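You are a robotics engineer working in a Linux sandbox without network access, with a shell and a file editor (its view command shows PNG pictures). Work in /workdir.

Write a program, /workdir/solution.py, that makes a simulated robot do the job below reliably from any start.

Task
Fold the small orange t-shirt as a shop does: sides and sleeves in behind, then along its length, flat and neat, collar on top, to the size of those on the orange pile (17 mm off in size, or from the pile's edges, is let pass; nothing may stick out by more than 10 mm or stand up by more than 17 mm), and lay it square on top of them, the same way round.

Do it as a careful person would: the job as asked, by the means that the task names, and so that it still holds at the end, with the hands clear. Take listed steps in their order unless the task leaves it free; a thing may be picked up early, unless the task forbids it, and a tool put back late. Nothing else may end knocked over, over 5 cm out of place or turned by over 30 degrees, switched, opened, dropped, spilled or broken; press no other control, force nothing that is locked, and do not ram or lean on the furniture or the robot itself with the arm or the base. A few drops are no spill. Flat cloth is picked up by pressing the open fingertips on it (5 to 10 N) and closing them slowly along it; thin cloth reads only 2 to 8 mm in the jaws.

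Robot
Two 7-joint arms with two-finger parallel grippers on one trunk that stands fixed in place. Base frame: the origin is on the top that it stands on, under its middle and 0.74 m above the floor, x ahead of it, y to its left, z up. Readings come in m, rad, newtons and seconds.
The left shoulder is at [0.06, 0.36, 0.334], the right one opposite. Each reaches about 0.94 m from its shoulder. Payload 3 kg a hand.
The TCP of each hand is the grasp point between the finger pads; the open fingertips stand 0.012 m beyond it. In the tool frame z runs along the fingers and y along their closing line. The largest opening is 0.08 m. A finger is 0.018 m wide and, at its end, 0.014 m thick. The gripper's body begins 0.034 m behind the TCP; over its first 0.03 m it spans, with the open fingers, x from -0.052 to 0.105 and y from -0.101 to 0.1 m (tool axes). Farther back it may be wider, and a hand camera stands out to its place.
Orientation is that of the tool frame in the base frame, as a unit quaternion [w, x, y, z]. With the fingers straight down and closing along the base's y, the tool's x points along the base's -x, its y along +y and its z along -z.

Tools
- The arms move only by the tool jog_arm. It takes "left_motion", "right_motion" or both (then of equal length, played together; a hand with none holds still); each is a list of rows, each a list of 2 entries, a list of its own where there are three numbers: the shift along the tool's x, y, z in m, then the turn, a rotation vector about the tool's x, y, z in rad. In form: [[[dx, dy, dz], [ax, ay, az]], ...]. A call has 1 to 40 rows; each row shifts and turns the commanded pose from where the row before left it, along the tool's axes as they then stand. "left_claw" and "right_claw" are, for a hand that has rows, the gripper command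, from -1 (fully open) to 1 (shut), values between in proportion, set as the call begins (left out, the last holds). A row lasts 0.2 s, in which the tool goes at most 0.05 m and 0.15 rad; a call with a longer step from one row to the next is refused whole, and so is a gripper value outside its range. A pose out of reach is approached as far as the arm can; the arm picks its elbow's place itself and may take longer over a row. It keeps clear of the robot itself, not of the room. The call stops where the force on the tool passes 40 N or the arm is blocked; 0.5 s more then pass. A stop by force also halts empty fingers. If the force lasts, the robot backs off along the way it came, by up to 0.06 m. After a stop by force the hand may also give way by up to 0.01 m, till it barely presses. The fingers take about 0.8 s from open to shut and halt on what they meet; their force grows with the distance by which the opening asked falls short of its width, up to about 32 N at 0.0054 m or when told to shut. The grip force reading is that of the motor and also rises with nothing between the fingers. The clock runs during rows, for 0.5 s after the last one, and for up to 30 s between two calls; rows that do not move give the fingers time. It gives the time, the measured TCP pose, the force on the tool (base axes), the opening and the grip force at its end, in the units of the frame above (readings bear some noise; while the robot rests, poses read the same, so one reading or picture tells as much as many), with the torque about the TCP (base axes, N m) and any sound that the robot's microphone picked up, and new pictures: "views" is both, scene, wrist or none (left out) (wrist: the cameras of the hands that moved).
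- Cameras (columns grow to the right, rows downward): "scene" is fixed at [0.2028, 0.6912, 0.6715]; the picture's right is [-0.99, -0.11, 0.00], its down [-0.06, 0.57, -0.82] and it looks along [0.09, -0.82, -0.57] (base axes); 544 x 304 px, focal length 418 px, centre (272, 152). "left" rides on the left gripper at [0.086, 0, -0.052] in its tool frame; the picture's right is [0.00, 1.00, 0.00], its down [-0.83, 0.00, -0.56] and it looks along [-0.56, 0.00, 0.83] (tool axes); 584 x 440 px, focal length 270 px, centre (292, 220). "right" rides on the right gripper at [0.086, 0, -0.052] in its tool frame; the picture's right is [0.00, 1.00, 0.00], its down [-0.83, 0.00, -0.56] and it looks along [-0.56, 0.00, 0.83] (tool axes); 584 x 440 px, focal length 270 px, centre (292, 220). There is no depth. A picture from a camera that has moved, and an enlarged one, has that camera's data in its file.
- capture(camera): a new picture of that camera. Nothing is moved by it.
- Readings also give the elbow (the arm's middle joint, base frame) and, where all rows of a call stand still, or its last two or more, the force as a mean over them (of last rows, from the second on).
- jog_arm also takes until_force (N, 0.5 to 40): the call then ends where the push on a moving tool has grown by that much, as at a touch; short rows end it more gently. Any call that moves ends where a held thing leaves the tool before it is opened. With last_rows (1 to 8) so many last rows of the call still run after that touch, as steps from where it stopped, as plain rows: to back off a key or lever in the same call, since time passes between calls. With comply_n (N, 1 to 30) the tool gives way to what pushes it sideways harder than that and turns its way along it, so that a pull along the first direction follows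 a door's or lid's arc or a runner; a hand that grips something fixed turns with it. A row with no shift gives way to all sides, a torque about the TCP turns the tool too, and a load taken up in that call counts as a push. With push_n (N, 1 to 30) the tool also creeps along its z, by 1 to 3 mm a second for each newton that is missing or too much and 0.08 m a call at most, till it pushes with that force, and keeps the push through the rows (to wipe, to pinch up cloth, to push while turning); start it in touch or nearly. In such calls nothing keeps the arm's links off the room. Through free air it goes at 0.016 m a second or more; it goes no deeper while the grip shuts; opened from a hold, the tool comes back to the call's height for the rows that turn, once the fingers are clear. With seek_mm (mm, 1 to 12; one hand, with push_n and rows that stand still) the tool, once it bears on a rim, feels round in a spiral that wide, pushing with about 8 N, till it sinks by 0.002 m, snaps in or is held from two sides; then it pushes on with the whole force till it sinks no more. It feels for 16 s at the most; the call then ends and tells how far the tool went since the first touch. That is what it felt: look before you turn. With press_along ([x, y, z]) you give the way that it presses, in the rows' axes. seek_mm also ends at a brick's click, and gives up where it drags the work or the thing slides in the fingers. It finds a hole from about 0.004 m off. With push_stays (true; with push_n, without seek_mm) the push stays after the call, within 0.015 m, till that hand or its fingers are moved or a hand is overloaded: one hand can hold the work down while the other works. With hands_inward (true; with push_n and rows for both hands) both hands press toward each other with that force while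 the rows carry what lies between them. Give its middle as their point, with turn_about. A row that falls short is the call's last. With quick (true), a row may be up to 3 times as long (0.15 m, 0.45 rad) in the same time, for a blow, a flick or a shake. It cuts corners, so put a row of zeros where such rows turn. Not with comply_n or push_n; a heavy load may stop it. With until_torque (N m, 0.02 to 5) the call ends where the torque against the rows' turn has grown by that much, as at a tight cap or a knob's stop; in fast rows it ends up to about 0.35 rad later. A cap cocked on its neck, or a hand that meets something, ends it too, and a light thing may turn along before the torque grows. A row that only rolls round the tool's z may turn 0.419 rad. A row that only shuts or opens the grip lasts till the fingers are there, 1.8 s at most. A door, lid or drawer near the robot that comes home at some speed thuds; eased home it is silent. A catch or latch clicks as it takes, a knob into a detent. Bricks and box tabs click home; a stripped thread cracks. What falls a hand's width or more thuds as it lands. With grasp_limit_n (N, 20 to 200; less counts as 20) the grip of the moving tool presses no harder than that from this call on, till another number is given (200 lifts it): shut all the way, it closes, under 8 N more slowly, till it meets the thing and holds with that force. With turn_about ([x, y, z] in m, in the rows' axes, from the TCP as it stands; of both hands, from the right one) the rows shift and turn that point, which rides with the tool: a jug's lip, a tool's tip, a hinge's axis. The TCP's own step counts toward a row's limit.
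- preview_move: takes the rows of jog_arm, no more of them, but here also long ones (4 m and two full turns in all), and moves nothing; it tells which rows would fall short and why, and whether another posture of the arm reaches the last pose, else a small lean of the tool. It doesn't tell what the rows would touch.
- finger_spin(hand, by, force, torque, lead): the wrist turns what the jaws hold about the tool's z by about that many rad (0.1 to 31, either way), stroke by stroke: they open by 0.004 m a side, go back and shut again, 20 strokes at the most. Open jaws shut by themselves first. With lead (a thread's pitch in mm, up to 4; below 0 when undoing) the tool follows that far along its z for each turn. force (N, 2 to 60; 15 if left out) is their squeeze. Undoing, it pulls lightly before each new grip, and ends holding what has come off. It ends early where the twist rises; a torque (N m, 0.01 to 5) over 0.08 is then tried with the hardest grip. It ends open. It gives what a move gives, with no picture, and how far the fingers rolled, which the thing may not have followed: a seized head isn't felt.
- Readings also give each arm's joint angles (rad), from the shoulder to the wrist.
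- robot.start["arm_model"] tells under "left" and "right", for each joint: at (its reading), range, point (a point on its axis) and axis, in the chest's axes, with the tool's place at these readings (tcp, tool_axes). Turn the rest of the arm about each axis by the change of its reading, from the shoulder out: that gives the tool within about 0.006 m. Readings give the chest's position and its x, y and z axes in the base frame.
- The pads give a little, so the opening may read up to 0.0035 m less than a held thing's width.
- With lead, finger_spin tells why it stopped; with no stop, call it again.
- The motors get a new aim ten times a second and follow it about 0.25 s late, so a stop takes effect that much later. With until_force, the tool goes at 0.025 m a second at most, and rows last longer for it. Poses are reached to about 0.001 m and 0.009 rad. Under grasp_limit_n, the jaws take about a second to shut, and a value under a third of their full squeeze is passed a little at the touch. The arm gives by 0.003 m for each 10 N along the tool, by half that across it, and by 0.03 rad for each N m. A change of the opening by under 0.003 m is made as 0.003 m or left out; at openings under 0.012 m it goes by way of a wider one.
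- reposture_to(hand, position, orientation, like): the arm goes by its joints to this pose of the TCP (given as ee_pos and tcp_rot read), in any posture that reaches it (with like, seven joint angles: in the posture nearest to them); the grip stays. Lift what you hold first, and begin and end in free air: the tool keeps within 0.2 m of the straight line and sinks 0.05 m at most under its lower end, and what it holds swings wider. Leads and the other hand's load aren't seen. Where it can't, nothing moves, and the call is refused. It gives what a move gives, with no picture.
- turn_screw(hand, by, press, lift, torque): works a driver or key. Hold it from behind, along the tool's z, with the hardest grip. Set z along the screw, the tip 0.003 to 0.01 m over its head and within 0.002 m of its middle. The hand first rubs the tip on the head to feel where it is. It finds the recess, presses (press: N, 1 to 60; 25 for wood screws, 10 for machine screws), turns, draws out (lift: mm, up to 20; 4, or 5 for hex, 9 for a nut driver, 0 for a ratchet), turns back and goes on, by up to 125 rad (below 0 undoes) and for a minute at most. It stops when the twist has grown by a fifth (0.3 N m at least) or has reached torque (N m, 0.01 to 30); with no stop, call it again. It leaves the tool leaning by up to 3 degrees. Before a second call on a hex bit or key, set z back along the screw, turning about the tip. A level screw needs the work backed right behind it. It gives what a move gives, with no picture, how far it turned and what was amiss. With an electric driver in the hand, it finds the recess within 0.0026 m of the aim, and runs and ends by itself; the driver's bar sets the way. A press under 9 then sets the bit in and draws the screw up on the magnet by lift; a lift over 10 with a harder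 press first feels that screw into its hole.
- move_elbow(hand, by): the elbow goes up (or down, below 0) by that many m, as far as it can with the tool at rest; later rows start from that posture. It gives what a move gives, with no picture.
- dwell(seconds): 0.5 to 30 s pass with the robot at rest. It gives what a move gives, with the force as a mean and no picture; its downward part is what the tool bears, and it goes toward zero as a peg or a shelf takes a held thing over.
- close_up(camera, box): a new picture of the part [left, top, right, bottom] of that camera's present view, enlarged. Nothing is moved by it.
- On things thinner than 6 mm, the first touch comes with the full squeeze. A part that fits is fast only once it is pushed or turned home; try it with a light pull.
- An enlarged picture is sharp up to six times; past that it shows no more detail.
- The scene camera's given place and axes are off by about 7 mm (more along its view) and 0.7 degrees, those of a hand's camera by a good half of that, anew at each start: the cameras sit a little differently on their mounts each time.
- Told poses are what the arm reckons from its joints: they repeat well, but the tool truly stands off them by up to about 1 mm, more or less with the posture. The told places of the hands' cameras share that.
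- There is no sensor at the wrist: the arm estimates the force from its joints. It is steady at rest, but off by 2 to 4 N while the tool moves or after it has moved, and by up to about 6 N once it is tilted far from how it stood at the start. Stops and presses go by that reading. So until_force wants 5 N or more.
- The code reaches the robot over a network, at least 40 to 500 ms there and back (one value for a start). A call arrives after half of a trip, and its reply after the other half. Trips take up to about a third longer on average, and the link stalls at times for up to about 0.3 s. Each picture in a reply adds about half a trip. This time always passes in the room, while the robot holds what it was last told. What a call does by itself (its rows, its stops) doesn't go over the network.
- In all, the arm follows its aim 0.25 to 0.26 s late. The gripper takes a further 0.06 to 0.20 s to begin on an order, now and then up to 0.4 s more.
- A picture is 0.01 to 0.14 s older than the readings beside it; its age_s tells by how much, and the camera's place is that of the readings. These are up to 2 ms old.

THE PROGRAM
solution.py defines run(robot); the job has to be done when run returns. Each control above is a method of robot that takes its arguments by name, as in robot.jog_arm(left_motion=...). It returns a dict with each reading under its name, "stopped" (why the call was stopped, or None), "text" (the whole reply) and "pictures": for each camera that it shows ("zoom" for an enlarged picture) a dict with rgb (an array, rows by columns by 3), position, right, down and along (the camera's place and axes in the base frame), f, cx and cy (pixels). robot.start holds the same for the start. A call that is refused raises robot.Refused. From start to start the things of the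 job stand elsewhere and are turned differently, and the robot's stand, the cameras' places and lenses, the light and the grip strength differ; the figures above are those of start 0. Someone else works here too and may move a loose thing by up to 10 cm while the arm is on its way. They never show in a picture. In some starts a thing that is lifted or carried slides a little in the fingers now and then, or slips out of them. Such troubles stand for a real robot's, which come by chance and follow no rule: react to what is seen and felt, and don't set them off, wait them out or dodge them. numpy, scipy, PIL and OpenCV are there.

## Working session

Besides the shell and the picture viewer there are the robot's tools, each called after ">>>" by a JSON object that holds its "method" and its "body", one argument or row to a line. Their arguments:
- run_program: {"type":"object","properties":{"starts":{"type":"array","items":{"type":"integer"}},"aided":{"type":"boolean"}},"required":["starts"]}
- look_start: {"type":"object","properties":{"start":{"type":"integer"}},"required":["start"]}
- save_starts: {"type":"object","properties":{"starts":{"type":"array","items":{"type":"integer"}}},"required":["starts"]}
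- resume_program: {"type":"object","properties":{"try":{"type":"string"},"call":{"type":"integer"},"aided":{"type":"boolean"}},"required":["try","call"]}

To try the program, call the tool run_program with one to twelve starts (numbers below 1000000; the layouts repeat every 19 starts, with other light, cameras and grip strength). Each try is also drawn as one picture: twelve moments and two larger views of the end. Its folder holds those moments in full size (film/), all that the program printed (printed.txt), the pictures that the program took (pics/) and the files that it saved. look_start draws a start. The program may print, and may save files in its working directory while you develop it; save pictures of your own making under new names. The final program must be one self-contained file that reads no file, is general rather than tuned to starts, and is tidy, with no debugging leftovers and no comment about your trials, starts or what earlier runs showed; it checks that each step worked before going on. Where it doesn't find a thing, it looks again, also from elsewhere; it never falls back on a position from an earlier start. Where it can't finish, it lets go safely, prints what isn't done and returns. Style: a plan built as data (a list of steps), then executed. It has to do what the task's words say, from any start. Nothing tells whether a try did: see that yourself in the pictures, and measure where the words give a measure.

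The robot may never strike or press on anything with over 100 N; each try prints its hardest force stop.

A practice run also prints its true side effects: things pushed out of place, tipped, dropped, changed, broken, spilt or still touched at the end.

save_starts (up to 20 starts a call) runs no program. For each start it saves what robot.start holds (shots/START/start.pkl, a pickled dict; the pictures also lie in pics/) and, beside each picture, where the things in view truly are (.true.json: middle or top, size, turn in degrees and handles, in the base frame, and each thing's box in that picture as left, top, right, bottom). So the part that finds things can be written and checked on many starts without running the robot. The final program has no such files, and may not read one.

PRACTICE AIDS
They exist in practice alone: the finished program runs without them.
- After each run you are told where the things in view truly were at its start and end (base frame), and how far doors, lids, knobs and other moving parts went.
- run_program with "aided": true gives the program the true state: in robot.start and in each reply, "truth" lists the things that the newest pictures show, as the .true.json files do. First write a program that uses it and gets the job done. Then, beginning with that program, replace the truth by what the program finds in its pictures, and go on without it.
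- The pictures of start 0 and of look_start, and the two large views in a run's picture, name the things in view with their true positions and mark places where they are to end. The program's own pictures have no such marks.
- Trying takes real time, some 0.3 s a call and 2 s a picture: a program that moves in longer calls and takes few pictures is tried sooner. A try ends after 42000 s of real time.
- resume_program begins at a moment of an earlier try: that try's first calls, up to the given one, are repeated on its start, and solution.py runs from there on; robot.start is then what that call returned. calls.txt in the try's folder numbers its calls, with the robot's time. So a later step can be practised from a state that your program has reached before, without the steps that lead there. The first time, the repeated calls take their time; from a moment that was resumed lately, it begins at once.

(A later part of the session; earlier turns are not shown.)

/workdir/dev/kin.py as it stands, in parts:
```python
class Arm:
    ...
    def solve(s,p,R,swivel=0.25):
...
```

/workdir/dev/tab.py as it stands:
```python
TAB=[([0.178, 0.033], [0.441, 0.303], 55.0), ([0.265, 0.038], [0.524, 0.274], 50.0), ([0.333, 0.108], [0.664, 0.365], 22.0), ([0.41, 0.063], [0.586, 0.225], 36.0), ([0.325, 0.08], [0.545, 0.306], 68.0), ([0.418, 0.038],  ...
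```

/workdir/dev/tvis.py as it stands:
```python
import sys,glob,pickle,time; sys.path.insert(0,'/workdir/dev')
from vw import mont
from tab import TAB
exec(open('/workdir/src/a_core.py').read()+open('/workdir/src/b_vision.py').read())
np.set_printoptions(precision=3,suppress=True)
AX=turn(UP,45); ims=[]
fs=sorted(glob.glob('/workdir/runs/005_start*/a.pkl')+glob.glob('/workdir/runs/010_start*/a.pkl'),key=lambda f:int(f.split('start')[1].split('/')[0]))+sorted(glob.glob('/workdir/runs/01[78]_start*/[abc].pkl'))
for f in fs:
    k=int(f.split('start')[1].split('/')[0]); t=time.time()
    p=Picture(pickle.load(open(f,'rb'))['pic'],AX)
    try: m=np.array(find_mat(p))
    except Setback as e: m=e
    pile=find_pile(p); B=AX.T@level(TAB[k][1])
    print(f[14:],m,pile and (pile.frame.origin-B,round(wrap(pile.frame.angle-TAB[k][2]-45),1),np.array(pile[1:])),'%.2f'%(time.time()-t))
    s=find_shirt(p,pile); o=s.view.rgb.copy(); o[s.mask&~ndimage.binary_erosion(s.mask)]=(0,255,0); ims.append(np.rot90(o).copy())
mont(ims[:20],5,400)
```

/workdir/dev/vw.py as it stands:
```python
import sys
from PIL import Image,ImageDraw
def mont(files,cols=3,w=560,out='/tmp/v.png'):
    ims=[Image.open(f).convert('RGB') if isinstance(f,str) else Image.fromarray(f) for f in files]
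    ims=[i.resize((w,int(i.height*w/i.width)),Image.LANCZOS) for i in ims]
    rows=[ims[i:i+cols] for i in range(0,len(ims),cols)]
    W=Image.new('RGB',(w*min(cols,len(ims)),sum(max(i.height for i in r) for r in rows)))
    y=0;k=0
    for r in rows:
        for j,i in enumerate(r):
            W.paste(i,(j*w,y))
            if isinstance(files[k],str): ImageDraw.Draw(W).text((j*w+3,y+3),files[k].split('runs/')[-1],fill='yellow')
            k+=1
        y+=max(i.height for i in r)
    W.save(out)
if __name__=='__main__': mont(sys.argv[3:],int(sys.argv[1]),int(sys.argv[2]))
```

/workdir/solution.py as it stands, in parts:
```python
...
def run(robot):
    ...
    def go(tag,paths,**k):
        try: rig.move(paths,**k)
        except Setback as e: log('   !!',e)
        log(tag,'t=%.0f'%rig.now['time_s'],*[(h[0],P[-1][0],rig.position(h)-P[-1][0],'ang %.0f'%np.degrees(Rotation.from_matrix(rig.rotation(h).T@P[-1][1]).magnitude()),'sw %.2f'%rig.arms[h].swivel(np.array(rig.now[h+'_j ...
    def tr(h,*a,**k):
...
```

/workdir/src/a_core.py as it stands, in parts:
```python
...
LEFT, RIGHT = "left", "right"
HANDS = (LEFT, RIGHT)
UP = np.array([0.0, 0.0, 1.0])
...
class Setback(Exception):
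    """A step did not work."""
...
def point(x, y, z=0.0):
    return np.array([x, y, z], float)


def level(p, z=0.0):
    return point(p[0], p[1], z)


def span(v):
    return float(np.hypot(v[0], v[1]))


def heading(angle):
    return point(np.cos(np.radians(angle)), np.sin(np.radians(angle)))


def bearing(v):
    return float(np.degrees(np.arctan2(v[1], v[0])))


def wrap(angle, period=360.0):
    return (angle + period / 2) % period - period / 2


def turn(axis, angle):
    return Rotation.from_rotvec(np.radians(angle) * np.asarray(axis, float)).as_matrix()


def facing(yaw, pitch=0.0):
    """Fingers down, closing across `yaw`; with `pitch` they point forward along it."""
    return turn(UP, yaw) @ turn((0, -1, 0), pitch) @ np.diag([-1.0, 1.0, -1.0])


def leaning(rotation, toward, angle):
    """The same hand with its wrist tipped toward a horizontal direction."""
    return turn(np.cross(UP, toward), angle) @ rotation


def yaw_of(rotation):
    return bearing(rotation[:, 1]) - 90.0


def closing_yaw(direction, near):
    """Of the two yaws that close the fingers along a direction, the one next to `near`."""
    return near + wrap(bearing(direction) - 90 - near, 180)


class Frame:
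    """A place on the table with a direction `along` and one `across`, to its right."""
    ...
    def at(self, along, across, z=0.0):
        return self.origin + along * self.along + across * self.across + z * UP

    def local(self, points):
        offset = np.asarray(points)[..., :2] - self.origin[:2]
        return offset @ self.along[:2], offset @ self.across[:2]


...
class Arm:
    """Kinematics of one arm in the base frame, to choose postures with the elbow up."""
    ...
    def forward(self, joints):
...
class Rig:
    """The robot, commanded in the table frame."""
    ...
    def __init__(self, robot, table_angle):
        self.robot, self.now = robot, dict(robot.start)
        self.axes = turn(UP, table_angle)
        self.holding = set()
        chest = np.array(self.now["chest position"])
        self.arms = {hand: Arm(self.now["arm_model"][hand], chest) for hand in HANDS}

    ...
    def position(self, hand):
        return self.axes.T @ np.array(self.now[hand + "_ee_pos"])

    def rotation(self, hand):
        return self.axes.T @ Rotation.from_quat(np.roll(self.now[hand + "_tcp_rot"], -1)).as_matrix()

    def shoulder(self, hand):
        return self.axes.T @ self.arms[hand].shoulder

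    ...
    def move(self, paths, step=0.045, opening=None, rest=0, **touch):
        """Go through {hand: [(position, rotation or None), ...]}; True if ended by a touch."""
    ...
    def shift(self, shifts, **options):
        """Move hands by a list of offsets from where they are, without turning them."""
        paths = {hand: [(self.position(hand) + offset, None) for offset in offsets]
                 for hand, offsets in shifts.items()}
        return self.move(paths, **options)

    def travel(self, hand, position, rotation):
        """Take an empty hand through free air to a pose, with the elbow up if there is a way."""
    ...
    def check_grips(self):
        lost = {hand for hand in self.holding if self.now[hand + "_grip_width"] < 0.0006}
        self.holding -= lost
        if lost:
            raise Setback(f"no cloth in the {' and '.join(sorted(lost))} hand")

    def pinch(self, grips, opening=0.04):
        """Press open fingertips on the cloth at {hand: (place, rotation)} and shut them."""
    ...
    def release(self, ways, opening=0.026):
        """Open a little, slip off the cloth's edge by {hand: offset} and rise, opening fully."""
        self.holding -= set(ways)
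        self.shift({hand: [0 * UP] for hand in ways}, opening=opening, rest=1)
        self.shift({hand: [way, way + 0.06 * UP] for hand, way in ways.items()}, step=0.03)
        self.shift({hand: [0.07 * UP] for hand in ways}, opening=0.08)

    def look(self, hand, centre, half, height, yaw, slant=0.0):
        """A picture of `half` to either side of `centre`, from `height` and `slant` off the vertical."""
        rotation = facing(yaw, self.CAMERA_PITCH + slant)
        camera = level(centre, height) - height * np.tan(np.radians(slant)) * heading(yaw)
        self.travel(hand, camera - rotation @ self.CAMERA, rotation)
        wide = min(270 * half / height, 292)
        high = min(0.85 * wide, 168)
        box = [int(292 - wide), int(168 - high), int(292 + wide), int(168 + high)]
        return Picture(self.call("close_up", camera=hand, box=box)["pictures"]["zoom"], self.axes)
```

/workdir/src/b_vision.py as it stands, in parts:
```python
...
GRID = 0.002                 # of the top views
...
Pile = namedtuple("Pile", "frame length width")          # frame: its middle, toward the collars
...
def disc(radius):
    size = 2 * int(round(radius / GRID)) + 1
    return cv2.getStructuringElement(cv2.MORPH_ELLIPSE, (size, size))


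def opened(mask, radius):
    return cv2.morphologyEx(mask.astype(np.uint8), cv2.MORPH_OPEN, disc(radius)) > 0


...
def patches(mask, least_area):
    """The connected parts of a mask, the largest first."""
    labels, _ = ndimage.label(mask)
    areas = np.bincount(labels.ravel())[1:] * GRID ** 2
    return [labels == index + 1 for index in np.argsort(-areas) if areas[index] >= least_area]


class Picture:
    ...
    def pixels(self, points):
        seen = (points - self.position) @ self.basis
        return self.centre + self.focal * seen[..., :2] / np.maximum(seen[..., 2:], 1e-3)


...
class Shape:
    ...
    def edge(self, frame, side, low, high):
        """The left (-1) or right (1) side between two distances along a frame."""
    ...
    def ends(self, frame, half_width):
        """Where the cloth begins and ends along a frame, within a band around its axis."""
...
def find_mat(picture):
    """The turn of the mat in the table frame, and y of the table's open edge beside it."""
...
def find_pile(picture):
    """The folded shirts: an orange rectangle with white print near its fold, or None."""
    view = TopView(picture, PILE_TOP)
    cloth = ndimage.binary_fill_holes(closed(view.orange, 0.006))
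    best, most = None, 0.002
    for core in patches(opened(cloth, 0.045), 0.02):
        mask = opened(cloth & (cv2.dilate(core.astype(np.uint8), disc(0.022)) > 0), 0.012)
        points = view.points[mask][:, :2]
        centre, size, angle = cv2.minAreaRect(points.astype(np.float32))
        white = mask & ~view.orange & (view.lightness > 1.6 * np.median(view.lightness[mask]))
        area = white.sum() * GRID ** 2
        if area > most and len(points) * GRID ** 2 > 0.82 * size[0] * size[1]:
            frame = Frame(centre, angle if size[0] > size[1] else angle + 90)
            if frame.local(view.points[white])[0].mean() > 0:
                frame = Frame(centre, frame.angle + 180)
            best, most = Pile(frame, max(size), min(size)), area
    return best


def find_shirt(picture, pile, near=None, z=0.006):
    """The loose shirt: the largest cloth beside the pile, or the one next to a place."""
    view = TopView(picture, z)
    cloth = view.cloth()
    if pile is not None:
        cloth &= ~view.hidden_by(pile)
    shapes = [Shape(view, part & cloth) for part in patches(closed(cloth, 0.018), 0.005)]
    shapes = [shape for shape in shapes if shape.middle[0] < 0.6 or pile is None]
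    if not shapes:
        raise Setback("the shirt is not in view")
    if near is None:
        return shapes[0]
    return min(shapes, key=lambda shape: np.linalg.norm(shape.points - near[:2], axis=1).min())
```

```bash
cd /workdir/src; python3 - <<'E'
s=open('b_vision.py').read()
a=s.index('    best, most = None, 0.002'); b=s.index('def find_shirt')
s=s[:a]+'''    best, most = None, 0.002
    for core in patches(opened(cloth, 0.045), 0.015):
        mask = opened(cloth & (cv2.dilate(core.astype(np.uint8), disc(0.05)) > 0), 0.008)
        mask = max(patches(mask, 0.0), key=lambda part: (part & core).sum())
        centre, size, angle = cv2.minAreaRect(view.points[mask][:, :2].astype(np.float32))
        white = mask & ~view.orange & (view.lightness > 1.6 * np.median(view.lightness[mask]))
        boxy = mask.sum() * GRID ** 2 > 0.76 * size[0] * size[1] and max(size) < 0.29
        if boxy and white.sum() * GRID ** 2 > most:
            frame = Frame(centre, angle if size[0] > size[1] else angle + 90)
            if frame.local(view.points[white])[0].mean() > 0:
                frame = Frame(centre, frame.angle + 180)
            best, most = Pile(frame, max(size), min(size)), white.sum() * GRID ** 2
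    return best


'''+s[b:]
open('b_vision.py','w').write(s)
E
python3 /workdir/dev/tvis.py
cat > c_job.py <<'E'


# ---------------------------------------------------------------- the job

HALF_BODY = 0.15             # the flat shirt, from its middle to a side seam
HALF_SPAN = 0.25             # ... and to the tip of a sleeve
SLEEVE_ALONG = 0.30          # from the hem to the tip of a sleeve
BITE = 0.027                 # of cloth from an edge that a pinch takes in
FOLD_ROUND = 0.008           # by which a side fold bulges beyond its line
BOARD_HALF = 0.115           # of the board under the pile, across

PARKED = {LEFT: (point(0.62, 0.08, 0.32), facing(-30)),
          RIGHT: (point(0.03, -0.60, 0.30), facing(-20))}

Step = namedtuple("Step", "name action again_from")


class Job:
    """What is known of the table, and where the work is to be done on it."""

    def __init__(self, robot):
        self.rig = Rig(robot, table_angle=45.0)
        self.table_edge = None       # y of the open edge
        self.site = None             # hem's middle of the flat shirt, toward the collar
        self.strip_site = None       # the same once both sides are folded
        self.pile = None
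        self.pushed = 0.0            # how far the board is from its own place
        self.flat = None             # the shirt as last seen flat
        self.side_span = 0.285       # between the hands that hold one side
        self.packet = None           # fold's middle of the folded shirt, toward the collar

    def park(self, *hands):
        for hand in hands:
            if np.linalg.norm(self.rig.position(hand) - PARKED[hand][0]) > 0.01:
                self.rig.travel(hand, *PARKED[hand])

    def on_table(self, place, margin=0.04):
        return point(place[0], max(place[1], self.table_edge + margin), place[2])

    def see_shirt(self, hand, centre, half, height, yaw, slant=0.0, z=0.006):
        """Look for the shirt at a place; where it isn't seen, once more from higher up."""
        try:
            return find_shirt(self.rig.look(hand, centre, half, height, yaw, slant), self.pile, centre, z)
        except Setback:
            return find_shirt(self.rig.look(hand, centre, 0.45, 0.5, yaw, slant), self.pile, centre, z)

    def see_pile(self):
        """Find the pile anew from straight above it, widening the view if it has gone."""
        for half, height in ((0.2, 0.34), (0.4, 0.5), (0.2, 0.34)):
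            frame = self.pile.frame
            found = find_pile(self.rig.look(LEFT, frame.origin, half, height, frame.angle - 90))
            if found is not None:
                self.pile = found
                if span(found.frame.origin - frame.origin) < 0.04:
                    return found
        raise Setback("the pile is not in view")


def survey(job):
    """Find the mat, the table's edge and the pile, and choose where to fold."""
    rig = job.rig
    rig.shift({hand: [0 * UP] for hand in HANDS}, opening=0.08)
    job.park(RIGHT)
    for centre in (point(0.40, -0.18), point(0.55, -0.12), point(0.45, -0.28)):
        picture = rig.look(LEFT, centre, 0.6, 0.55, -90)
        job.pile = find_pile(picture)
        if job.pile is not None:
            break
    else:
        raise Setback("the pile is not in view")
    angle, job.table_edge = find_mat(picture)
    if abs(angle) > 2:
        rig.axes = turn(UP, angle) @ rig.axes
        raise Setback("the table stands turned")
    sleeve = Frame(point(0.09, max(job.table_edge + 0.03, -0.36)), 163)
    job.site = Frame(sleeve.at(-SLEEVE_ALONG, HALF_SPAN), 163)
    middle = max(job.table_edge + 0.11, -0.29)
    job.strip_site = Frame(point(0.565 + 0.5 * middle, middle), 180)
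    job.park(LEFT)


def pick_up(job):
    """Pinch the point that sticks out most and lift the shirt clear of the table."""
    rig = job.rig
    shirt = job.see_shirt(RIGHT, point(0.27, -0.2), 0.45, 0.52, 0)
    x, y = shirt.points.T
    allowed = ((y > job.table_edge + 0.02) & (np.hypot(x, y) > 0.17)
               & (np.linalg.norm(shirt.points - rig.shoulder(RIGHT)[:2], axis=1) > 0.29)
               & (np.linalg.norm(shirt.points - job.pile.frame.origin[:2], axis=1) > 0.22))
    if not allowed.any():
        raise Setback("the shirt lies out of reach")
    outward = shirt.points[allowed] - shirt.middle[:2]
    tip, way = shirt.tip(heading(bearing(outward[np.argmax(np.hypot(*outward.T))])), allowed)
    rig.pinch({RIGHT: (tip - 0.008 * way + 0.003 * UP, facing(closing_yaw(way, 30)))})
    hanging = facing(closing_yaw(heading(35), yaw_of(rig.rotation(RIGHT))))
    rig.move({RIGHT: [(level(tip, 0.1), None), (level(shirt.middle, 0.35), None),
                      (point(0.12, -0.24, 0.54), hanging)]})


def push_board(job, distance):
    """Slide the board with the pile away from the robot, or toward it, by its edge."""
    rig, start = job.rig, job.pile.frame
    way = np.sign(distance) * start.across
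    hand = facing(bearing(way) if distance > 0 else bearing(start.across) - 180, 8)
    begin = start.origin - (BOARD_HALF + 0.04) * way + 0.0155 * UP
    end = begin + (0.031 + abs(distance)) * way
    rig.travel(LEFT, begin + 0.14 * UP, hand)
    rig.move({LEFT: [(begin + 0.06 * UP, hand)]})
    if rig.move({LEFT: [(begin, None)]}, step=0.005, until_force=12):
        rig.shift({LEFT: [0.12 * UP]})
        raise Setback("the fingers met something beside the board")
    rig.move({LEFT: [(end, None)]}, step=0.012)
    rig.shift({LEFT: [-0.02 * way, -0.03 * way + 0.15 * UP]})
    job.pile = job.pile._replace(frame=Frame(start.origin + abs(distance) * way, start.angle))
    job.pushed += (job.see_pile().frame.origin - start.origin) @ start.across


def room_lacking(job):
    """How far the board must slide for the hands to clear the pile at the hem."""
    frame = job.pile.frame
    nearest = min(frame.at(end * job.pile.length / 2, -job.pile.width / 2)[0] for end in (-1, 1))
    return (job.strip_site.origin[0] + 0.11 - nearest) / frame.across[0]


def make_room(job):
    if room_lacking(job) > 0:
        job.see_pile()
        if room_lacking(job) > 0.005:
            push_board(job, room_lacking(job) + 0.005)
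        if room_lacking(job) > 0.015:
            raise Setback("the pile is still in the way")
    job.park(LEFT)


def drag_out(job, hand, start, end):
    """Lower the hanging shirt on a shallow path, so that its lowest corner trails behind."""
    rotation = facing(closing_yaw(end - start, yaw_of(job.rig.rotation(hand))))
    job.rig.move({hand: [(start, rotation)]}, rest=1)
    job.rig.move({hand: [(level(start + part * (end - start), start[2] + part ** 1.5 * (end - start)[2]), rotation)
                         for part in (0.25, 0.5, 0.75, 1.0)]}, step=0.04)


def draw_out_right(job):
    end = job.on_table(point(0.09, -0.36, 0.08))
    drag_out(job, RIGHT, point(0.45, -0.07, 0.53), end)
    job.rig.move({RIGHT: [(level(end, 0.04), None)]})
    job.rig.release({RIGHT: 0.01 * heading(215)}, opening=0.04)
    job.park(RIGHT)


def take_tip(job, hand, guess, toward, yaw, check=None):
    """Pinch the outermost point of the cloth toward a bearing, looking anew after a miss."""
    for tries_left in (2, 1, 0):
        shirt = job.see_shirt(hand, guess, 0.2, 0.3, yaw, slant=18)
        tip, way = shirt.tip(heading(toward))
        if tip[1] < job.table_edge + 0.012:
            raise Setback("the corner hangs over the table's edge")
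        if check is not None:
            check(tip)
        way = heading(toward + np.clip(wrap(bearing(way) - toward), -35, 35))
        try:
            return job.rig.pinch({hand: (tip - 0.007 * way, facing(closing_yaw(way, yaw)))})
        except Setback:
            if not tries_left:
                raise
            job.rig.shift({hand: [0.1 * UP]}, opening=0.08)
            guess = tip


def take_first_corner(job):
    take_tip(job, LEFT, point(0.33, -0.15), 35, -55)


def draw_out_left(job):
    here = job.rig.position(LEFT)
    start = job.on_table(point(0.12, -0.32, 0.53))
    job.rig.move({LEFT: [(level(here + 0.1 * (start - here), 0.12), None),
                         (level(here + 0.6 * (start - here), 0.42), None)]})
    drag_out(job, LEFT, start, point(0.47, -0.06, 0.2))


def take_opposite_corner(job):
    def far_enough(tip):
        if span(tip - job.rig.position(LEFT)) < 0.28:
            raise Setback("the left hand does not hold a corner")

    take_tip(job, RIGHT, point(0.2, -0.25), 215, -50, far_enough)


def lay_doubled(job):
    """Stretch the diagonal and lay the shirt down doubled, with a free sleeve trailing."""
    rig, line, way = job.rig, heading(-82), heading(8)
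    left, right = rig.position(LEFT), rig.position(RIGHT)
    gap = min(np.linalg.norm(left - right), 0.37)
    start = point(0.21, -0.05, 0.38)
    turned = {LEFT: facing(-12), RIGHT: facing(8)}
    midway = point(0.36, -0.05, 0.36)
    rig.move({LEFT: [(level(left, 0.26), None), (midway, facing(-30)), (start, turned[LEFT])],
              RIGHT: [(level(left, 0.2) + gap * heading(bearing(right - left)), None),
                      (midway + gap * heading(-115), facing(-20)), (start + gap * line, turned[RIGHT])]})
    rig.move({RIGHT: [(start + 0.45 * line, None)]}, step=0.005, until_force=6)
    gap = span(rig.position(RIGHT) - rig.position(LEFT)) - 0.015
    path = [level(start + ahead * way, z) for ahead, z in ((0.0, 0.33), (0.06, 0.29), (0.17, 0.2))]
    rig.move({LEFT: [(place, turned[LEFT]) for place in path + [point(0.47, -0.06, 0.12)]],
              RIGHT: [(place + gap * line, turned[RIGHT]) for place in path]
              + [(point(0.46, -0.44, 0.12), turned[RIGHT])]}, step=0.035)
    rig.move({RIGHT: [(job.on_table(point(0.44, -0.42, 0.045)), None)]}, step=0.035)
    rig.release({RIGHT: 0.005 * line}, opening=0.04)


def take_other_sleeve(job):
    def sticks_out(tip):
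        if (tip - level(job.rig.position(LEFT))) @ heading(151) < 0.075:
            raise Setback("the left hand does not hold the hem")

    take_tip(job, RIGHT, point(0.25, -0.16), 151, 40, sticks_out)
    job.side_span = 0.285


def lay_flat(job):
    """Hang the shirt by one side, lay it out and fold that side over in the same sweep."""
    rig, site = job.rig, job.site
    yaw, apart = site.angle - 180, np.sqrt(job.side_span ** 2 - 0.095 ** 2)
    hem_end, sleeve_end = (job.pile.width + 2 * (BITE - FOLD_ROUND) - BITE - half for half in (HALF_BODY, HALF_SPAN))
    sweep = [  # across and height of the hem hand, of the sleeve hand; lean of each toward the collar's line
        (-0.12, 0.42, -0.12, 0.515, 0, 0), (-0.36, 0.41, -0.36, 0.505, 0, 0), (-0.36, 0.375, -0.36, 0.47, 0, 0),
        (-0.24, 0.335, -0.235, 0.43, 0, 0), (-0.06, 0.22, -0.03, 0.315, 0, 0), (0.087, 0.10, 0.137, 0.19, 0, 0),
        (0.10, 0.05, 0.115, 0.135, 0, 0), (0.08, 0.045, 0.035, 0.11, 3, 5),
        (hem_end + 0.01, 0.033, sleeve_end + 0.03, 0.065, 6, 10), (hem_end, 0.024, sleeve_end, 0.028, 8, 15)]
    paths = {LEFT: [(site.at(0.02, row[0], row[1]), leaning(facing(yaw), -site.across, row[4])) for row in sweep],
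             RIGHT: [(site.at(0.02 + apart, row[2], row[3]), leaning(facing(yaw), -site.across, row[5]))
                     for row in sweep]}
    rise = {hand: [(level(0.7 * rig.position(hand) + 0.3 * paths[hand][0][0], z), None)]
            for hand, z in ((LEFT, 0.17), (RIGHT, 0.19))}
    rig.move({hand: rise[hand] + paths[hand][:2] for hand in HANDS}, rest=1)
    rig.move({hand: paths[hand][2:] for hand in HANDS}, step=0.032)
    rig.release({hand: -0.02 * site.across for hand in HANDS})


Flat = namedtuple("Flat", "frame hem_corner sleeve_tip fault")


def read_flat(job, shirt):
    """Measure the shirt that lies with one side folded; `fault` tells what is wrong with it."""
    site, width = job.site, job.pile.width
    hem, _ = shirt.ends(site, 0.05)
    fold = shirt.edge(site, 1, hem + 0.04, hem + 0.32)
    frame = Frame(site.at(hem, fold.offset + fold.slope * hem - width / 2),
                  site.angle - np.degrees(np.arctan(fold.slope)))
    hem, top = shirt.ends(frame, 0.06)
    frame = Frame(frame.at(hem, 0), frame.angle)
    seam = shirt.edge(frame, -1, 0.05, 0.18)
    corner = np.array(frame.local(shirt.tip(heading(frame.angle + 135))[0]))
    sleeve = np.array(frame.local(shirt.tip(heading(frame.angle + 70))[0]))
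    along, across = frame.local(shirt.view.points)
    chest = (along > 0.13) & (along < 0.31) & (np.abs(across + 0.01) < 0.06)
    faults = {
        "it lies face up": (~shirt.view.orange[chest]).mean() > 0.03,
        "its length is off": not 0.365 < top - hem < 0.42,
        "the fold is crooked": fold.wobble > 0.012 or abs(seam.slope) > 0.1,
        "the fold is off its line": abs(seam.offset + 0.12 * seam.slope + HALF_BODY) > 0.022,
        "the hem's corner is tucked in": span(corner - (0.0, seam.offset)) > 0.028,
        "the sleeve is not spread": span(sleeve - (SLEEVE_ALONG, seam.offset + 0.3 * seam.slope - 0.1)) > 0.04}
    return Flat(frame, corner, sleeve, ", ".join(fault for fault, found in faults.items() if found))


def take_free_side(job):
    """Pinch hem corner and sleeve tip of the unfolded side; lay it anew if it lies wrong."""
    rig = job.rig
    job.park(RIGHT)
    shirt = job.see_shirt(LEFT, job.site.at(0.2, -0.06), 0.3, 0.48, -90)
    flat = job.flat = read_flat(job, shirt)
    hem = flat.frame.at(flat.hem_corner[0] + 0.018, flat.hem_corner[1] + 0.007)
    sleeve = flat.frame.at(flat.sleeve_tip[0] - 0.006, flat.sleeve_tip[1] + 0.008)
    job.side_span = span(sleeve - hem)
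    if not 0.24 < job.side_span < 0.34 or min(hem[1], sleeve[1]) < job.table_edge + 0.008:
        raise Setback("the shirt has not opened out")
    rotation = facing(flat.frame.angle - 180)
    rig.travel(LEFT, level(hem, 0.12), rotation)
    rig.travel(RIGHT, level(sleeve, 0.12), rotation)
    rig.pinch({LEFT: (hem, rotation), RIGHT: (sleeve, rotation)})
    if flat.fault:
        print("Laying the shirt anew:", flat.fault)
        return lay_flat
    return None


def fold_second_side(job):
    """Draw the shirt to the table's edge by the held side, then fold that side over."""
    rig, site, half = job.rig, job.strip_site, job.pile.width / 2
    upright, paths = facing(site.angle - 180), {}
    for hand, lean, height in ((LEFT, 15, 0.024), (RIGHT, 30, 0.03)):
        along, across = job.flat.frame.local(rig.position(hand))
        line = half - FOLD_ROUND
        radius = -across - (BITE - 0.007) - line
        paths[hand] = [(level(rig.position(hand), 0.025), None), (site.at(along, -line - radius, 0.025), upright)]
        for part in np.linspace(0, 1, 7)[1:]:
            z = 0.02 + 0.8 * radius * np.sin(np.pi * part) + (height - 0.02) * part
            paths[hand].append((site.at(along, -line - radius * np.cos(np.pi * part), z),
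                                leaning(upright, site.across, lean * part)))
    rig.move(paths, step=0.028)
    rig.release({hand: 0.022 * site.across for hand in HANDS})


def read_strip(shirt, guess, length):
    """Frame (at the end nearer the pile), length and width of the shirt with both sides in."""
    begin, _ = shirt.ends(guess, 0.04)
    left, right = (shirt.edge(guess, side, begin + 0.03, begin + length - 0.05) for side in (-1, 1))
    slope, offset = (left.slope + right.slope) / 2, (left.offset + right.offset) / 2
    frame = Frame(guess.at(begin, offset + slope * begin), guess.angle - np.degrees(np.arctan(slope)))
    begin, end = shirt.ends(frame, 0.06)
    width = right.offset - left.offset + (right.slope - left.slope) * length / 2
    return Frame(frame.at(begin, 0), frame.angle), end - begin, width


def fold_hem_up(job):
    """With both hands, fold the hem over toward the collar to the length of the pile."""
    rig = job.rig
    job.park(RIGHT)
    shirt = job.see_shirt(LEFT, job.strip_site.at(0.2, 0), 0.26, 0.42, -90, z=0.01)
    frame, length, width = read_strip(shirt, job.strip_site, 0.39)
    if abs(width - job.pile.width) > 0.03:
        raise Setback(f"the sides are folded to a width of {width:.3f} m")
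    hands = {LEFT: (0.055, facing(frame.angle - 270, 22)), RIGHT: (-0.055, facing(frame.angle - 90, 25))}
    for hand, (across, rotation) in hands.items():
        rig.travel(hand, frame.at(0.008, 2 * across, 0.13), rotation)
    rig.pinch({hand: (frame.at(0.008, across, 0.003), rotation) for hand, (across, rotation) in hands.items()},
              opening=0.046)
    radius = length - job.pile.length - 0.018
    rig.move({hand: [(frame.at(0.008 + radius * (1 - np.cos(np.pi * part)), across,
                               0.016 + 0.75 * radius * np.sin(np.pi * part) + 0.028 * part), rotation)
                     for part in np.linspace(0, 1, 9)[1:]]
              for hand, (across, rotation) in hands.items()}, step=0.032)
    rig.release({hand: 0.015 * frame.along for hand in HANDS})
    rig.shift({hand: [0.08 * np.sign(across) * frame.across - 0.08 * frame.along]
               for hand, (across, _) in hands.items()})
    job.packet = Frame(frame.at(length - job.pile.length, 0), frame.angle)
    job.park(RIGHT)


def return_board(job):
    for _ in range(3):
        job.see_pile()
        if abs(job.pushed) < 0.02:
            return
        push_board(job, -job.pushed)
    if abs(job.pushed) > 0.04:
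        raise Setback("the board is not back in its place")


def lay_on_pile(job):
    """Lift the folded shirt by its fold, so that it turns over, and lay it on the pile."""
    rig, pile = job.rig, job.pile
    shirt = job.see_shirt(LEFT, job.packet.at(0.11, 0), 0.19, 0.32, -90, z=0.018)
    frame, length, width = read_strip(shirt, job.packet, job.pile.length)
    print(f"The folded shirt measures {length:.3f} by {width:.3f} m.")
    rotation = facing(frame.angle - 270)
    rig.travel(LEFT, frame.at(0.01, 0, 0.13), rotation)
    rig.pinch({LEFT: (frame.at(0.01, 0, 0.006), rotation)}, opening=0.056)
    over = facing(pile.frame.angle - 90)
    collar = pile.length / 2
    rig.move({LEFT: [(frame.at(0.04, 0, 0.1), None), (frame.at(0.16, 0, 0.24), None),
                     (frame.at(0.16, 0, 0.33), None), (pile.frame.at(collar + 0.02, 0, 0.33), over)]},
             step=0.035, rest=2)
    sweep = [(collar + 0.02, 0.27), (collar - 0.03, 0.24), (collar - 0.11, 0.18), (collar - 0.17, 0.125),
             (0.02 - collar, 0.08)]
    rig.move({LEFT: [(pile.frame.at(along, 0, z), over) for along, z in sweep]}, step=0.022)
    rig.release({LEFT: -0.02 * pile.frame.along}, opening=0.05)


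def check_pile(job):
    frame = job.pile.frame
    job.rig.look(LEFT, frame.origin, 0.2, 0.36, frame.angle - 90)
    job.park(LEFT)


PLAN = [
    Step("find the mat and the pile", survey, survey),
    Step("pick the shirt up", pick_up, pick_up),
    Step("slide the pile out of the way", make_room, pick_up),
    Step("draw the shirt out with the right hand", draw_out_right, pick_up),
    Step("take its trailing corner", take_first_corner, pick_up),
    Step("draw it out with the left hand", draw_out_left, pick_up),
    Step("take the opposite corner", take_opposite_corner, pick_up),
    Step("lay it down doubled", lay_doubled, pick_up),
    Step("take the other sleeve", take_other_sleeve, pick_up),
    Step("lay it flat and fold one side in", lay_flat, pick_up),
    Step("take the other side", take_free_side, pick_up),
    Step("fold the other side in", fold_second_side, pick_up),
    Step("fold it along its length", fold_hem_up, pick_up),
    Step("slide the pile back", return_board, return_board),
    Step("lay the shirt on the pile", lay_on_pile, pick_up),
    Step("check that it lies square", check_pile, check_pile),
]
MOST_REPEATS = 8


def let_go(job):
    """Put down whatever is held in the middle of the table and take the hands away."""
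    rig = job.rig
    spots = {LEFT: point(0.38, -0.14, 0.06), RIGHT: point(0.17, -0.22, 0.06)}
    for _ in range(3):
        try:
            free = [hand for hand in HANDS if hand not in rig.holding]
            for hand in free:
                rig.shift({hand: [0 * UP, max(0.2 - rig.position(hand)[2], 0) * UP]}, opening=0.08)
            job.park(*free)
            if rig.holding:
                rig.move({hand: [(level(spots[hand], max(rig.position(hand)[2], 0.2)), None), (spots[hand], None)]
                          for hand in rig.holding})
                rig.release({hand: 0 * UP for hand in rig.holding}, opening=0.05)
            return job.park(*HANDS)
        except Setback as setback:
            print("While letting go:", setback)


def run(robot):
    job = Job(robot)
    actions = [step.action for step in PLAN]
    index, repeats = 0, 0
    while index < len(PLAN):
        step = PLAN[index]
        try:
            back_to = step.action(job)
        except Setback as setback:
            print(f"Could not {step.name}: {setback}.")
            let_go(job)
            back_to = step.again_from
        repeats += back_to is not None
        if repeats > MOST_REPEATS:
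            let_go(job)
            print("Not done:", "; ".join(left.name for left in PLAN[index:]))
            return
        index = index + 1 if back_to is None else actions.index(back_to)
    print("The shirt is folded and lies on the pile.")
E
```

```text
005_start0/a.pkl [ 0.358 -0.358] (array([-0.005, -0.011,  0.   ]), 1.7, array([0.227, 0.187])) 0.12
005_start1/a.pkl [-0.317 -0.35 ] (array([-0.012, -0.004,  0.   ]), -0.2, array([0.228, 0.193])) 0.11
005_start2/a.pkl [-0.455 -0.454] None 0.10
005_start3/a.pkl [ 0.    -0.506] (array([-0.005, -0.009,  0.   ]), 1.0, array([0.228, 0.191])) 0.10
005_start5/a.pkl [ 0.    -0.496] None 0.10
005_start6/a.pkl [ 0.    -0.452] (array([-0.001, -0.004,  0.   ]), 1.5, array([0.23 , 0.189])) 0.12
005_start7/a.pkl [ 0.    -0.344] None 0.08
005_start8/a.pkl [ 0.    -0.404] (array([-0.007, -0.006,  0.   ]), 1.4, array([0.227, 0.187])) 0.10
005_start9/a.pkl [ 0.    -0.448] (array([-0.009,  0.002,  0.   ]), 1.0, array([0.225, 0.186])) 0.10
005_start10/a.pkl [ 0.  -0.5] (array([-0.015, -0.004,  0.   ]), 1.9, array([0.229, 0.192])) 0.09
005_start11/a.pkl [ 0.    -0.398] None 0.08
005_start12/a.pkl [ 0.   -0.35] None 0.08
010_start13/a.pkl [ 0.    -0.452] (array([-0.002, -0.003,  0.   ]), 1.2, array([0.224, 0.185])) 0.12
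010_start14/a.pkl [ 0.    -0.346] None 0.10
010_start15/a.pkl [ 0.431 -0.346] None 0.08
010_start16/a.pkl [-0.288 -0.52 ] (array([-0.015,  0.004,  0.   ]), 1.0, array([0.222, 0.188])) 0.11
010_start17/a.pkl [-0.352 -0.456] (array([-0.013, -0.009,  0.   ]), 0.0, array([0.217, 0.191])) 0.10
010_start18/a.pkl [-0.674 -0.4  ] (array([ 0.001, -0.008,  0.   ]), 0.3, array([0.226, 0.186])) 0.10
017_start0/a.pkl [ 0.    -0.358] (array([-0.   , -0.012,  0.   ]), 1.8, array([0.225, 0.187])) 0.10
017_start12/a.pkl [ 0.   -0.35] (array([ 0.   , -0.007,  0.   ]), 0.7, array([0.223, 0.185])) 0.10
017_start13/a.pkl [ 0.    -0.452] (array([0.001, 0.   , 0.   ]), 2.0, array([0.22 , 0.184])) 0.11
017_start18/a.pkl [-0.603 -0.398] (array([ 0.003, -0.006,  0.   ]), 0.9, array([0.226, 0.184])) 0.08
017_start6/a.pkl [ 0.    -0.452] (array([ 0.001, -0.003,  0.   ]), 2.0, array([0.23 , 0.187])) 0.11
017_start8/a.pkl [ 0.    -0.404] (array([-0.004, -0.004,  0.   ]), 1.4, array([0.227, 0.186])) 0.10
018_start12/a.pkl [ 0.   -0.35] (array([ 0.   , -0.007,  0.   ]), 0.7, array([0.223, 0.185])) 0.09
018_start12/b.pkl [ 0.   -0.35] None 0.08
018_start12/c.pkl [ 0.347 -0.35 ] (array([-0.001, -0.007,  0.   ]), 1.3, array([0.224, 0.186])) 0.10
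018_start13/a.pkl [ 0.    -0.452] (array([0.001, 0.   , 0.   ]), 2.0, array([0.22 , 0.184])) 0.11
018_start13/b.pkl [ 0.    -0.452] (array([ 0.116, -0.008,  0.   ]), -0.6, array([0.221, 0.185])) 0.11
018_start13/c.pkl [ 0.    -0.452] (array([ 0.006, -0.009,  0.   ]), 3.9, array([0.222, 0.184])) 0.11
018_start18/a.pkl [-0.603 -0.398] (array([ 0.003, -0.006,  0.   ]), 0.9, array([0.226, 0.184])) 0.08
018_start18/b.pkl [-0.603 -0.398] (array([0.119, 0.016, 0.   ]), 1.0, array([0.225, 0.185])) 0.10
018_start18/c.pkl [-0.69  -0.398] (array([ 0.005, -0.005,  0.   ]), 1.3, array([0.226, 0.184])) 0.10
```

```bash
cd /workdir/src; cat > z_hook.py <<'E'


# ================================================================ DEVELOPMENT HOOK
import pickle, time, traceback, builtins
np.set_printoptions(precision=3, suppress=True, linewidth=200)
DBG = dict(n=0, calls=0, step='', t0=time.time())
def log(*a):
    with open('log.txt', 'a') as f: builtins.print(*a, file=f)
def print(*a): log('PRINT', *a)
def _truth(rig):
    t = rig.now.get('truth') or []
    return t['things'] if isinstance(t, dict) else t
def _shirt(rig):
    for x in _truth(rig):
        if x['name'].startswith('small'):
            return 'open %.2f top %.3f corners %s' % (x['lies_open'], x['top_z'], str(np.array(x['own_corners'] + [x['neck']]) @ rig.axes).replace('\n', ''))
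_call = Rig.call
def call(self, tool, **a):
    r = _call(self, tool, **a); DBG['calls'] += 1
    notes = [l for l in r['text'].split('\n') if 'out of reach' in l or 'stopped' in l]
    if notes: log('   note', DBG['calls'], tool, notes)
    if tool == 'jog_arm' and ('push_n' in a and any(k.endswith('claw') for k in a) or 'until_force' in a):
        log('   touch', DBG['calls'], *[(h[0], self.position(h), self.now[h + '_grip_width'], self.now[h + '_wrist_force']) for h in HANDS if h + '_motion' in a], 'gap %.3f' % span(self.position(LEFT) - self.position(RIGHT)))
    if tool == 'close_up':
        DBG['n'] += 1; name = '%02d_%s' % (DBG['n'], DBG['step'])
        pickle.dump(dict(pic=r['pictures']['zoom'], truth=r.get('truth'), axes=self.axes, hands={h: self.position(h) for h in HANDS}), open(name + '.pkl', 'wb'))
        log('   pic', name, _shirt(self))
    return r
Rig.call = call
_pinch = Rig.pinch
def pinch(self, grips, **k):
    log('   pinch', {h[0]: (p, round(yaw_of(R))) for h, (p, R) in grips.items()}); return _pinch(self, grips, **k)
Rig.pinch = pinch
_read_flat = read_flat
def read_flat(job, shirt):
    f = _read_flat(job, shirt); log('   flat', f.frame.origin, round(f.frame.angle, 1), f.hem_corner, f.sleeve_tip, f.fault); return f
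_read_strip = read_strip
def read_strip(*a):
    f = _read_strip(*a); log('   strip', f[0].origin, round(f[0].angle, 1), np.array(f[1:])); return f
def _state(job):
    def enc(v):
        if isinstance(v, Frame): return ('Frame', v.origin.tolist(), v.angle)
        if isinstance(v, tuple) and hasattr(v, '_fields'): return (type(v).__name__,) + tuple(enc(x) for x in v)
        return v.tolist() if isinstance(v, (np.ndarray, np.generic)) else v
    return {**{k: enc(v) for k, v in vars(job).items() if k != 'rig'}, 'holding': sorted(job.rig.holding)}
def _wrap(fn):
    def go(job):
        DBG['step'] = fn.__name__; rig = job.rig
        log('STEP', fn.__name__, 'call', DBG['calls'], 't=%.0f' % rig.now['time_s'], 'real %.0f' % (time.time() - DBG['t0']), *[(h[0], rig.now[h + '_grip_width']) for h in sorted(rig.holding)])
        with open('states.txt', 'a') as f: builtins.print(DBG['calls'], fn.__name__, _state(job), file=f)
        if fn.__name__ in STOP_AT or time.time() - DBG['t0'] > REAL_LIMIT: raise StopIteration
        return fn(job)
    go.__name__ = fn.__name__
    return go
STOP_AT, REAL_LIMIT, RESUME = (), 1e9, None
_W = {s.action: _wrap(s.action) for s in PLAN}
for _f, _g in _W.items(): globals()[_f.__name__] = _g
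PLAN = [Step(s.name, _W[s.action], _W[s.again_from]) for s in PLAN]
_run = run
def run(robot):
    try: _run(robot)
    except StopIteration: log('STOPPED')
    except Exception: log(traceback.format_exc()); raise
    log('END real %.0f' % (time.time() - DBG['t0']))
E
cat > mk.sh <<'E'
#!/bin/bash
cd /workdir/src; cat a_core.py b_vision.py c_job.py "$@" > ../solution.py
E
chmod +x mk.sh; cat > /workdir/dev/mock.py <<'E'
import sys,os,pickle,numpy as np,cv2
from scipy.spatial.transform import Rotation as Rot
G={}; exec(open('/workdir/solution.py').read(),G); globals().update({k:G[k] for k in 'Arm point heading turn UP Frame level HANDS'.split()})
sys.path.insert(0,'/workdir/dev'); from tab import TAB
os.makedirs('/tmp/mock',exist_ok=True); os.chdir('/tmp/mock')
AX=turn(UP,45)
MAT={0:(-0.044,-0.311),1:(-0.005,-0.305),2:(0.099,-0.416),3:(0.106,-0.464),5:(0.109,-0.455),7:(0.055,-0.302),9:(0.058,-0.404),15:(0.107,-0.306),17:(0,-0.417),18:(-0.092,-0.36),11:(0.115,-0.356)}
def segd(a,b,c,d):
    u=np.linspace(0,1,12)[:,None]; return np.linalg.norm((a+u*(b-a))[:,None]-(c+u*(d-c))[None],axis=-1).min()
class Robot:
    class Refused(Exception): pass
    def __init__(s,k):
        s.start=pickle.load(open(f'/workdir/shots/{k}/start.pkl','rb')); s.k=k; s.t=0
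        s.arm={h:Arm(s.start['arm_model'][h],np.array(s.start['chest position'])) for h in HANDS}
        s.q={h:np.array(s.start[h+'_joint angles']) for h in HANDS}; s.w={h:0.08 for h in HANDS}; s.pile=Frame(AX.T@level(TAB[k][1]),TAB[k][2]+45); s.worst={}
    def reply(s,stopped=None):
        r=dict(stopped=stopped,text='',time_s=s.t)
        for h in HANDS:
            p,R,_,_=s.arm[h].forward(s.q[h]); r.update({h+'_ee_pos':p,h+'_tcp_rot':np.roll(Rot.from_matrix(R).as_quat(),1),h+'_grip_width':s.w[h],h+'_wrist_force':[0,0,0]})
        return r
    def check(s):
        L={}; m={}
        for h in HANDS:
            p,R,P,_=s.arm[h].forward(s.q[h]); L[h]=[P[0],P[3],P[4],P[6],p-0.05*R[:,2]]
            m[h[0]+'lim']=np.minimum(s.q[h]-s.arm[h].low,s.arm[h].high-s.q[h]).min()
            m[h[0]+'pole']=min(segd(a,b,point(0,0,0),point(0,0,0.9)) for a,b in zip(L[h],L[h][1:]))-0.1
        m['arms']=min(segd(a,b,c,d) for a,b in zip(L['left'],L['left'][1:]) for c,d in zip(L['right'],L['right'][1:]))-0.14
        for k,v in m.items():
            if v<0.02:
                key=(G['DBG']['step'],k); s.worst[key]=min(s.worst.get(key,9),round(float(v),3))
    def jog_arm(s,**a):
        hs=[h for h in HANDS if h+'_motion' in a]; cmd={h:s.arm[h].forward(s.q[h])[:2] for h in hs}; p0=AX.T@s.arm['left'].forward(s.q['left'])[0]
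        assert len({len(a[h+'_motion']) for h in hs})==1 and len(a[hs[0]+'_motion'])<=40
        for i in range(len(a[hs[0]+'_motion'])):
            for h in hs:
                d,r=a[h+'_motion'][i]; assert np.linalg.norm(d)<=0.05 and np.linalg.norm(r)<=0.15
                p,R=cmd[h]; p=p+R@d; R=R@Rot.from_rotvec(r).as_matrix(); cmd[h]=p,R
                for j in range(4):
                    p1,R1,P,A=s.arm[h].forward(s.q[h]); J=np.vstack([np.cross(A,p1-P).T,A.T]); e=np.r_[p-p1,Rot.from_matrix(R@R1.T).as_rotvec()]
                    s.q[h]=s.q[h]+J.T@np.linalg.solve(J@J.T+1e-5*np.eye(6),e)
            s.check(); s.t+=0.2
        for h in hs:
            if h+'_claw' in a: assert -1<=a[h+'_claw']<=1; s.w[h]=max(0.003,0.04*(1-a[h+'_claw']))
        p1=AX.T@s.arm['left'].forward(s.q['left'])[0]
        if G['DBG']['step'] in('make_room','return_board') and p0[2]<0.02 and p1[2]<0.02 and np.linalg.norm(p1-p0)>0.03:
            d=level(p1-p0); s.pile=Frame(s.pile.origin+d*(1-0.031/np.linalg.norm(d)),s.pile.angle)
        s.t+=0.7; return s.reply()
    def reposture_to(s,hand,position,orientation,like=None):
        if like is None: print('  no IK',G['DBG']['step'],hand,AX.T@position); raise s.Refused('x')
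        q0=s.q[hand]
        for u in np.linspace(0,1,8): s.q[hand]=q0+u*(np.array(like)-q0); s.check()
        s.t+=4; return s.reply()
    def close_up(s,camera,box):
        p,R,_,_=s.arm[camera].forward(s.q[camera]); z=584/(box[2]-box[0])
        pic=dict(position=p+R@[0.086,0,-0.052],right=R@[0,1,0],down=R@[-0.8265,0,-0.563],along=R@[-0.563,0,0.8265],f=270*z,cx=(292-box[0])*z,cy=(220-box[1])*z,rgb=np.full((int((box[3]-box[1])*z),584,3),150,np.uint8))
        P=G['Picture'](pic,AX)
        def poly(pts,c): cv2.fillPoly(pic['rgb'],[np.round(P.pixels(np.array(pts))).astype(np.int32)],c)
        def rect(F,a0,a1,l0,l1,z,c): poly([F.at(a0,l0,z),F.at(a0,l1,z),F.at(a1,l1,z),F.at(a1,l0,z)],c)
        mx,my=MAT[s.k]; F=Frame(point(mx,my),0); O=(215,100,45)
        rect(F,0,0.6,0.042,0.2,0,(150,120,95)); rect(F,0,0.444,-0.354,0,0,(45,60,110))
        rect(s.pile,-0.14,0.14,-0.115,0.115,0.006,(50,50,50)); rect(s.pile,-0.112,0.112,-0.093,0.093,0.046,O); rect(s.pile,-0.064,0.014,-0.05,0.05,0.046,(240,240,240))
        st=G['DBG']['step']; job=G.get('JOB')
        if st=='pick_up': F=Frame(AX.T@level(TAB[s.k][0]),200); poly([F.at(*x) for x in((0.13,0),(0,0.1),(-0.09,0),(0,-0.1))],O)
        if st=='take_first_corner': F=Frame(point(0.37,-0.12),215); poly([F.at(*x) for x in((0,0),(0.15,0.06),(0.35,0),(0.15,-0.06))],O)
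        if st=='take_opposite_corner': F=Frame(point(0.19,-0.26),35); poly([F.at(*x) for x in((0,0),(0.15,0.06),(0.3,0),(0.15,-0.06))],O)
        if st=='take_other_sleeve': poly([point(0.24,-0.15),point(0.45,-0.06),point(0.45,-0.35),point(0.3,-0.33)],O)
        if st=='take_free_side': poly([job.site.at(*x) for x in((0,0.093),(0,-0.15),(0.24,-0.15),(0.225,-0.21),(0.3,-0.25),(0.36,-0.15),(0.39,-0.05),(0.39,0.05),(0.375,0.093))],O)
        if st=='fold_hem_up': rect(job.strip_site,0,0.39,-0.092,0.092,0.01,O)
        if st=='lay_on_pile': rect(job.strip_site,0.165,0.39,-0.092,0.092,0.018,O)
        s.t+=0.5; return {**s.reply(),'pictures':{'zoom':pic}}
_i=G['Job'].__init__
def init(self,r): _i(self,r); G['JOB']=self
G['Job'].__init__=init
for k in map(int,sys.argv[1:]):
    if os.path.exists('log.txt'): os.remove('log.txt')
    r=Robot(k); G['run'](r); print(k,'t=%.0f'%r.t,r.worst); os.system('grep PRINT log.txt')
E
./mk.sh z_hook.py; cd /workdir; python3 dev/mock.py 0 18 5 3 15; cat /tmp/mock/log.txt
```

```text
PRINT The folded shirt measures 0.224 by 0.184 m.
PRINT The shirt is folded and lies on the pile.
PRINT The folded shirt measures 0.224 by 0.184 m.
PRINT The shirt is folded and lies on the pile.
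PRINT The folded shirt measures 0.222 by 0.184 m.
PRINT The shirt is folded and lies on the pile.
PRINT The folded shirt measures 0.224 by 0.184 m.
PRINT The shirt is folded and lies on the pile.
PRINT The folded shirt measures 0.224 by 0.184 m.
PRINT The shirt is folded and lies on the pile.
0 t=267 {('make_room', 'llim'): -0.325, ('draw_out_right', 'rlim'): 0.017, ('lay_flat', 'rpole'): 0.017, ('fold_hem_up', 'arms'): 0.01, ('fold_hem_up', 'lpole'): -0.013}
  no IK make_room left [ 0.277 -0.187  0.156]
18 t=267 {('make_room', 'llim'): -0.565, ('draw_out_right', 'rlim'): 0.007, ('fold_hem_up', 'arms'): 0.01, ('fold_hem_up', 'lpole'): 0.017, ('fold_hem_up', 'llim'): -0.643, ('return_board', 'llim'): -0.643}
5 t=218 {('draw_out_right', 'rlim'): 0.005, ('fold_hem_up', 'arms'): 0.01, ('fold_hem_up', 'lpole'): 0.017, ('fold_hem_up', 'llim'): -0.63, ('return_board', 'llim'): -0.63}
3 t=265 {('draw_out_right', 'rlim'): 0.004, ('fold_hem_up', 'arms'): 0.01, ('fold_hem_up', 'lpole'): 0.016, ('fold_hem_up', 'llim'): -0.641, ('return_board', 'llim'): -0.641}
15 t=219 {('draw_out_right', 'rlim'): 0.015, ('lay_flat', 'rpole'): 0.016, ('fold_hem_up', 'arms'): 0.01, ('fold_hem_up', 'lpole'): -0.009}
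STEP survey call 445 t=0 real 5
   pic 53_survey None
STEP pick_up call 450 t=13 real 5
   pic 54_pick_up None
   pinch {'r': (array([ 0.203, -0.138,  0.003]), -249)}
   touch 456 ('r', array([ 0.203, -0.138,  0.02 ]), 0.003, [0, 0, 0]) gap 0.470
STEP make_room call 457 t=29 real 5 ('r', 0.003)
STEP draw_out_right call 457 t=29 real 5 ('r', 0.003)
STEP take_first_corner call 464 t=45 real 5
   pic 55_take_first_corner None
   pinch {'l': (array([ 0.354, -0.129,  0.   ]), -54)}
   touch 470 ('l', array([ 0.354, -0.129,  0.017]), 0.003, [0, 0, 0]) gap 0.572
STEP draw_out_left call 470 t=54 real 5 ('l', 0.003)
STEP take_opposite_corner call 473 t=62 real 5 ('l', 0.003)
   pic 56_take_opposite_corner None
   pinch {'r': (array([ 0.202, -0.25 ,  0.   ]), -54)}
   touch 479 ('r', array([ 0.202, -0.25 ,  0.017]), 0.003, [0, 0, 0]) gap 0.328
STEP lay_doubled call 479 t=72 real 5 ('l', 0.003) ('r', 0.003)
   touch 481 ('r', array([ 0.273, -0.496,  0.38 ]), 0.003, [0, 0, 0]) gap 0.450
STEP take_other_sleeve call 486 t=88 real 5 ('l', 0.003)
   pic 57_take_other_sleeve None
   pinch {'r': (array([ 0.249, -0.155,  0.   ]), 65)}
   touch 492 ('r', array([ 0.249, -0.155,  0.017]), 0.003, [0, 0, 0]) gap 0.240
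STEP lay_flat call 492 t=98 real 5 ('l', 0.003) ('r', 0.003)
STEP take_free_side call 497 t=114 real 5
   pic 58_take_free_side None
   flat [ 0.447 -0.17   0.   ] 163.1 [ 0.002 -0.144] [ 0.295 -0.241] 
   pinch {'l': (array([ 0.388, -0.295,  0.   ]), -17), 'r': (array([ 0.102, -0.308,  0.   ]), -17)}
   touch 506 ('l', array([ 0.388, -0.295,  0.017]), 0.003, [0, 0, 0]) ('r', array([ 0.102, -0.308,  0.017]), 0.003, [0, 0, 0]) gap 0.286
STEP fold_second_side call 506 t=135 real 5 ('l', 0.003) ('r', 0.003)
STEP fold_hem_up call 510 t=144 real 5
   pic 59_fold_hem_up None
   strip [ 0.446 -0.238  0.   ] 180.0 [0.39  0.184]
   pinch {'l': (array([ 0.438, -0.183,  0.003]), -90), 'r': (array([ 0.438, -0.293,  0.003]), 90)}
   touch 519 ('l', array([ 0.438, -0.183,  0.02 ]), 0.003, [0, 0, 0]) ('r', array([ 0.438, -0.293,  0.02 ]), 0.003, [0, 0, 0]) gap 0.110
STEP return_board call 525 t=178 real 5
   pic 60_return_board None
STEP lay_on_pile call 527 t=182 real 5
   pic 61_lay_on_pile None
   strip [ 0.28  -0.238  0.   ] 180.0 [0.224 0.184]
PRINT The folded shirt measures 0.224 by 0.184 m.
   pinch {'l': (array([ 0.27 , -0.238,  0.006]), -90)}
   touch 534 ('l', array([ 0.27 , -0.238,  0.023]), 0.003, [0, 0, 0]) gap 0.434
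STEP check_pile call 539 t=210 real 6
   pic 62_check_pile None
PRINT The shirt is folded and lies on the pile.
END real 6
```

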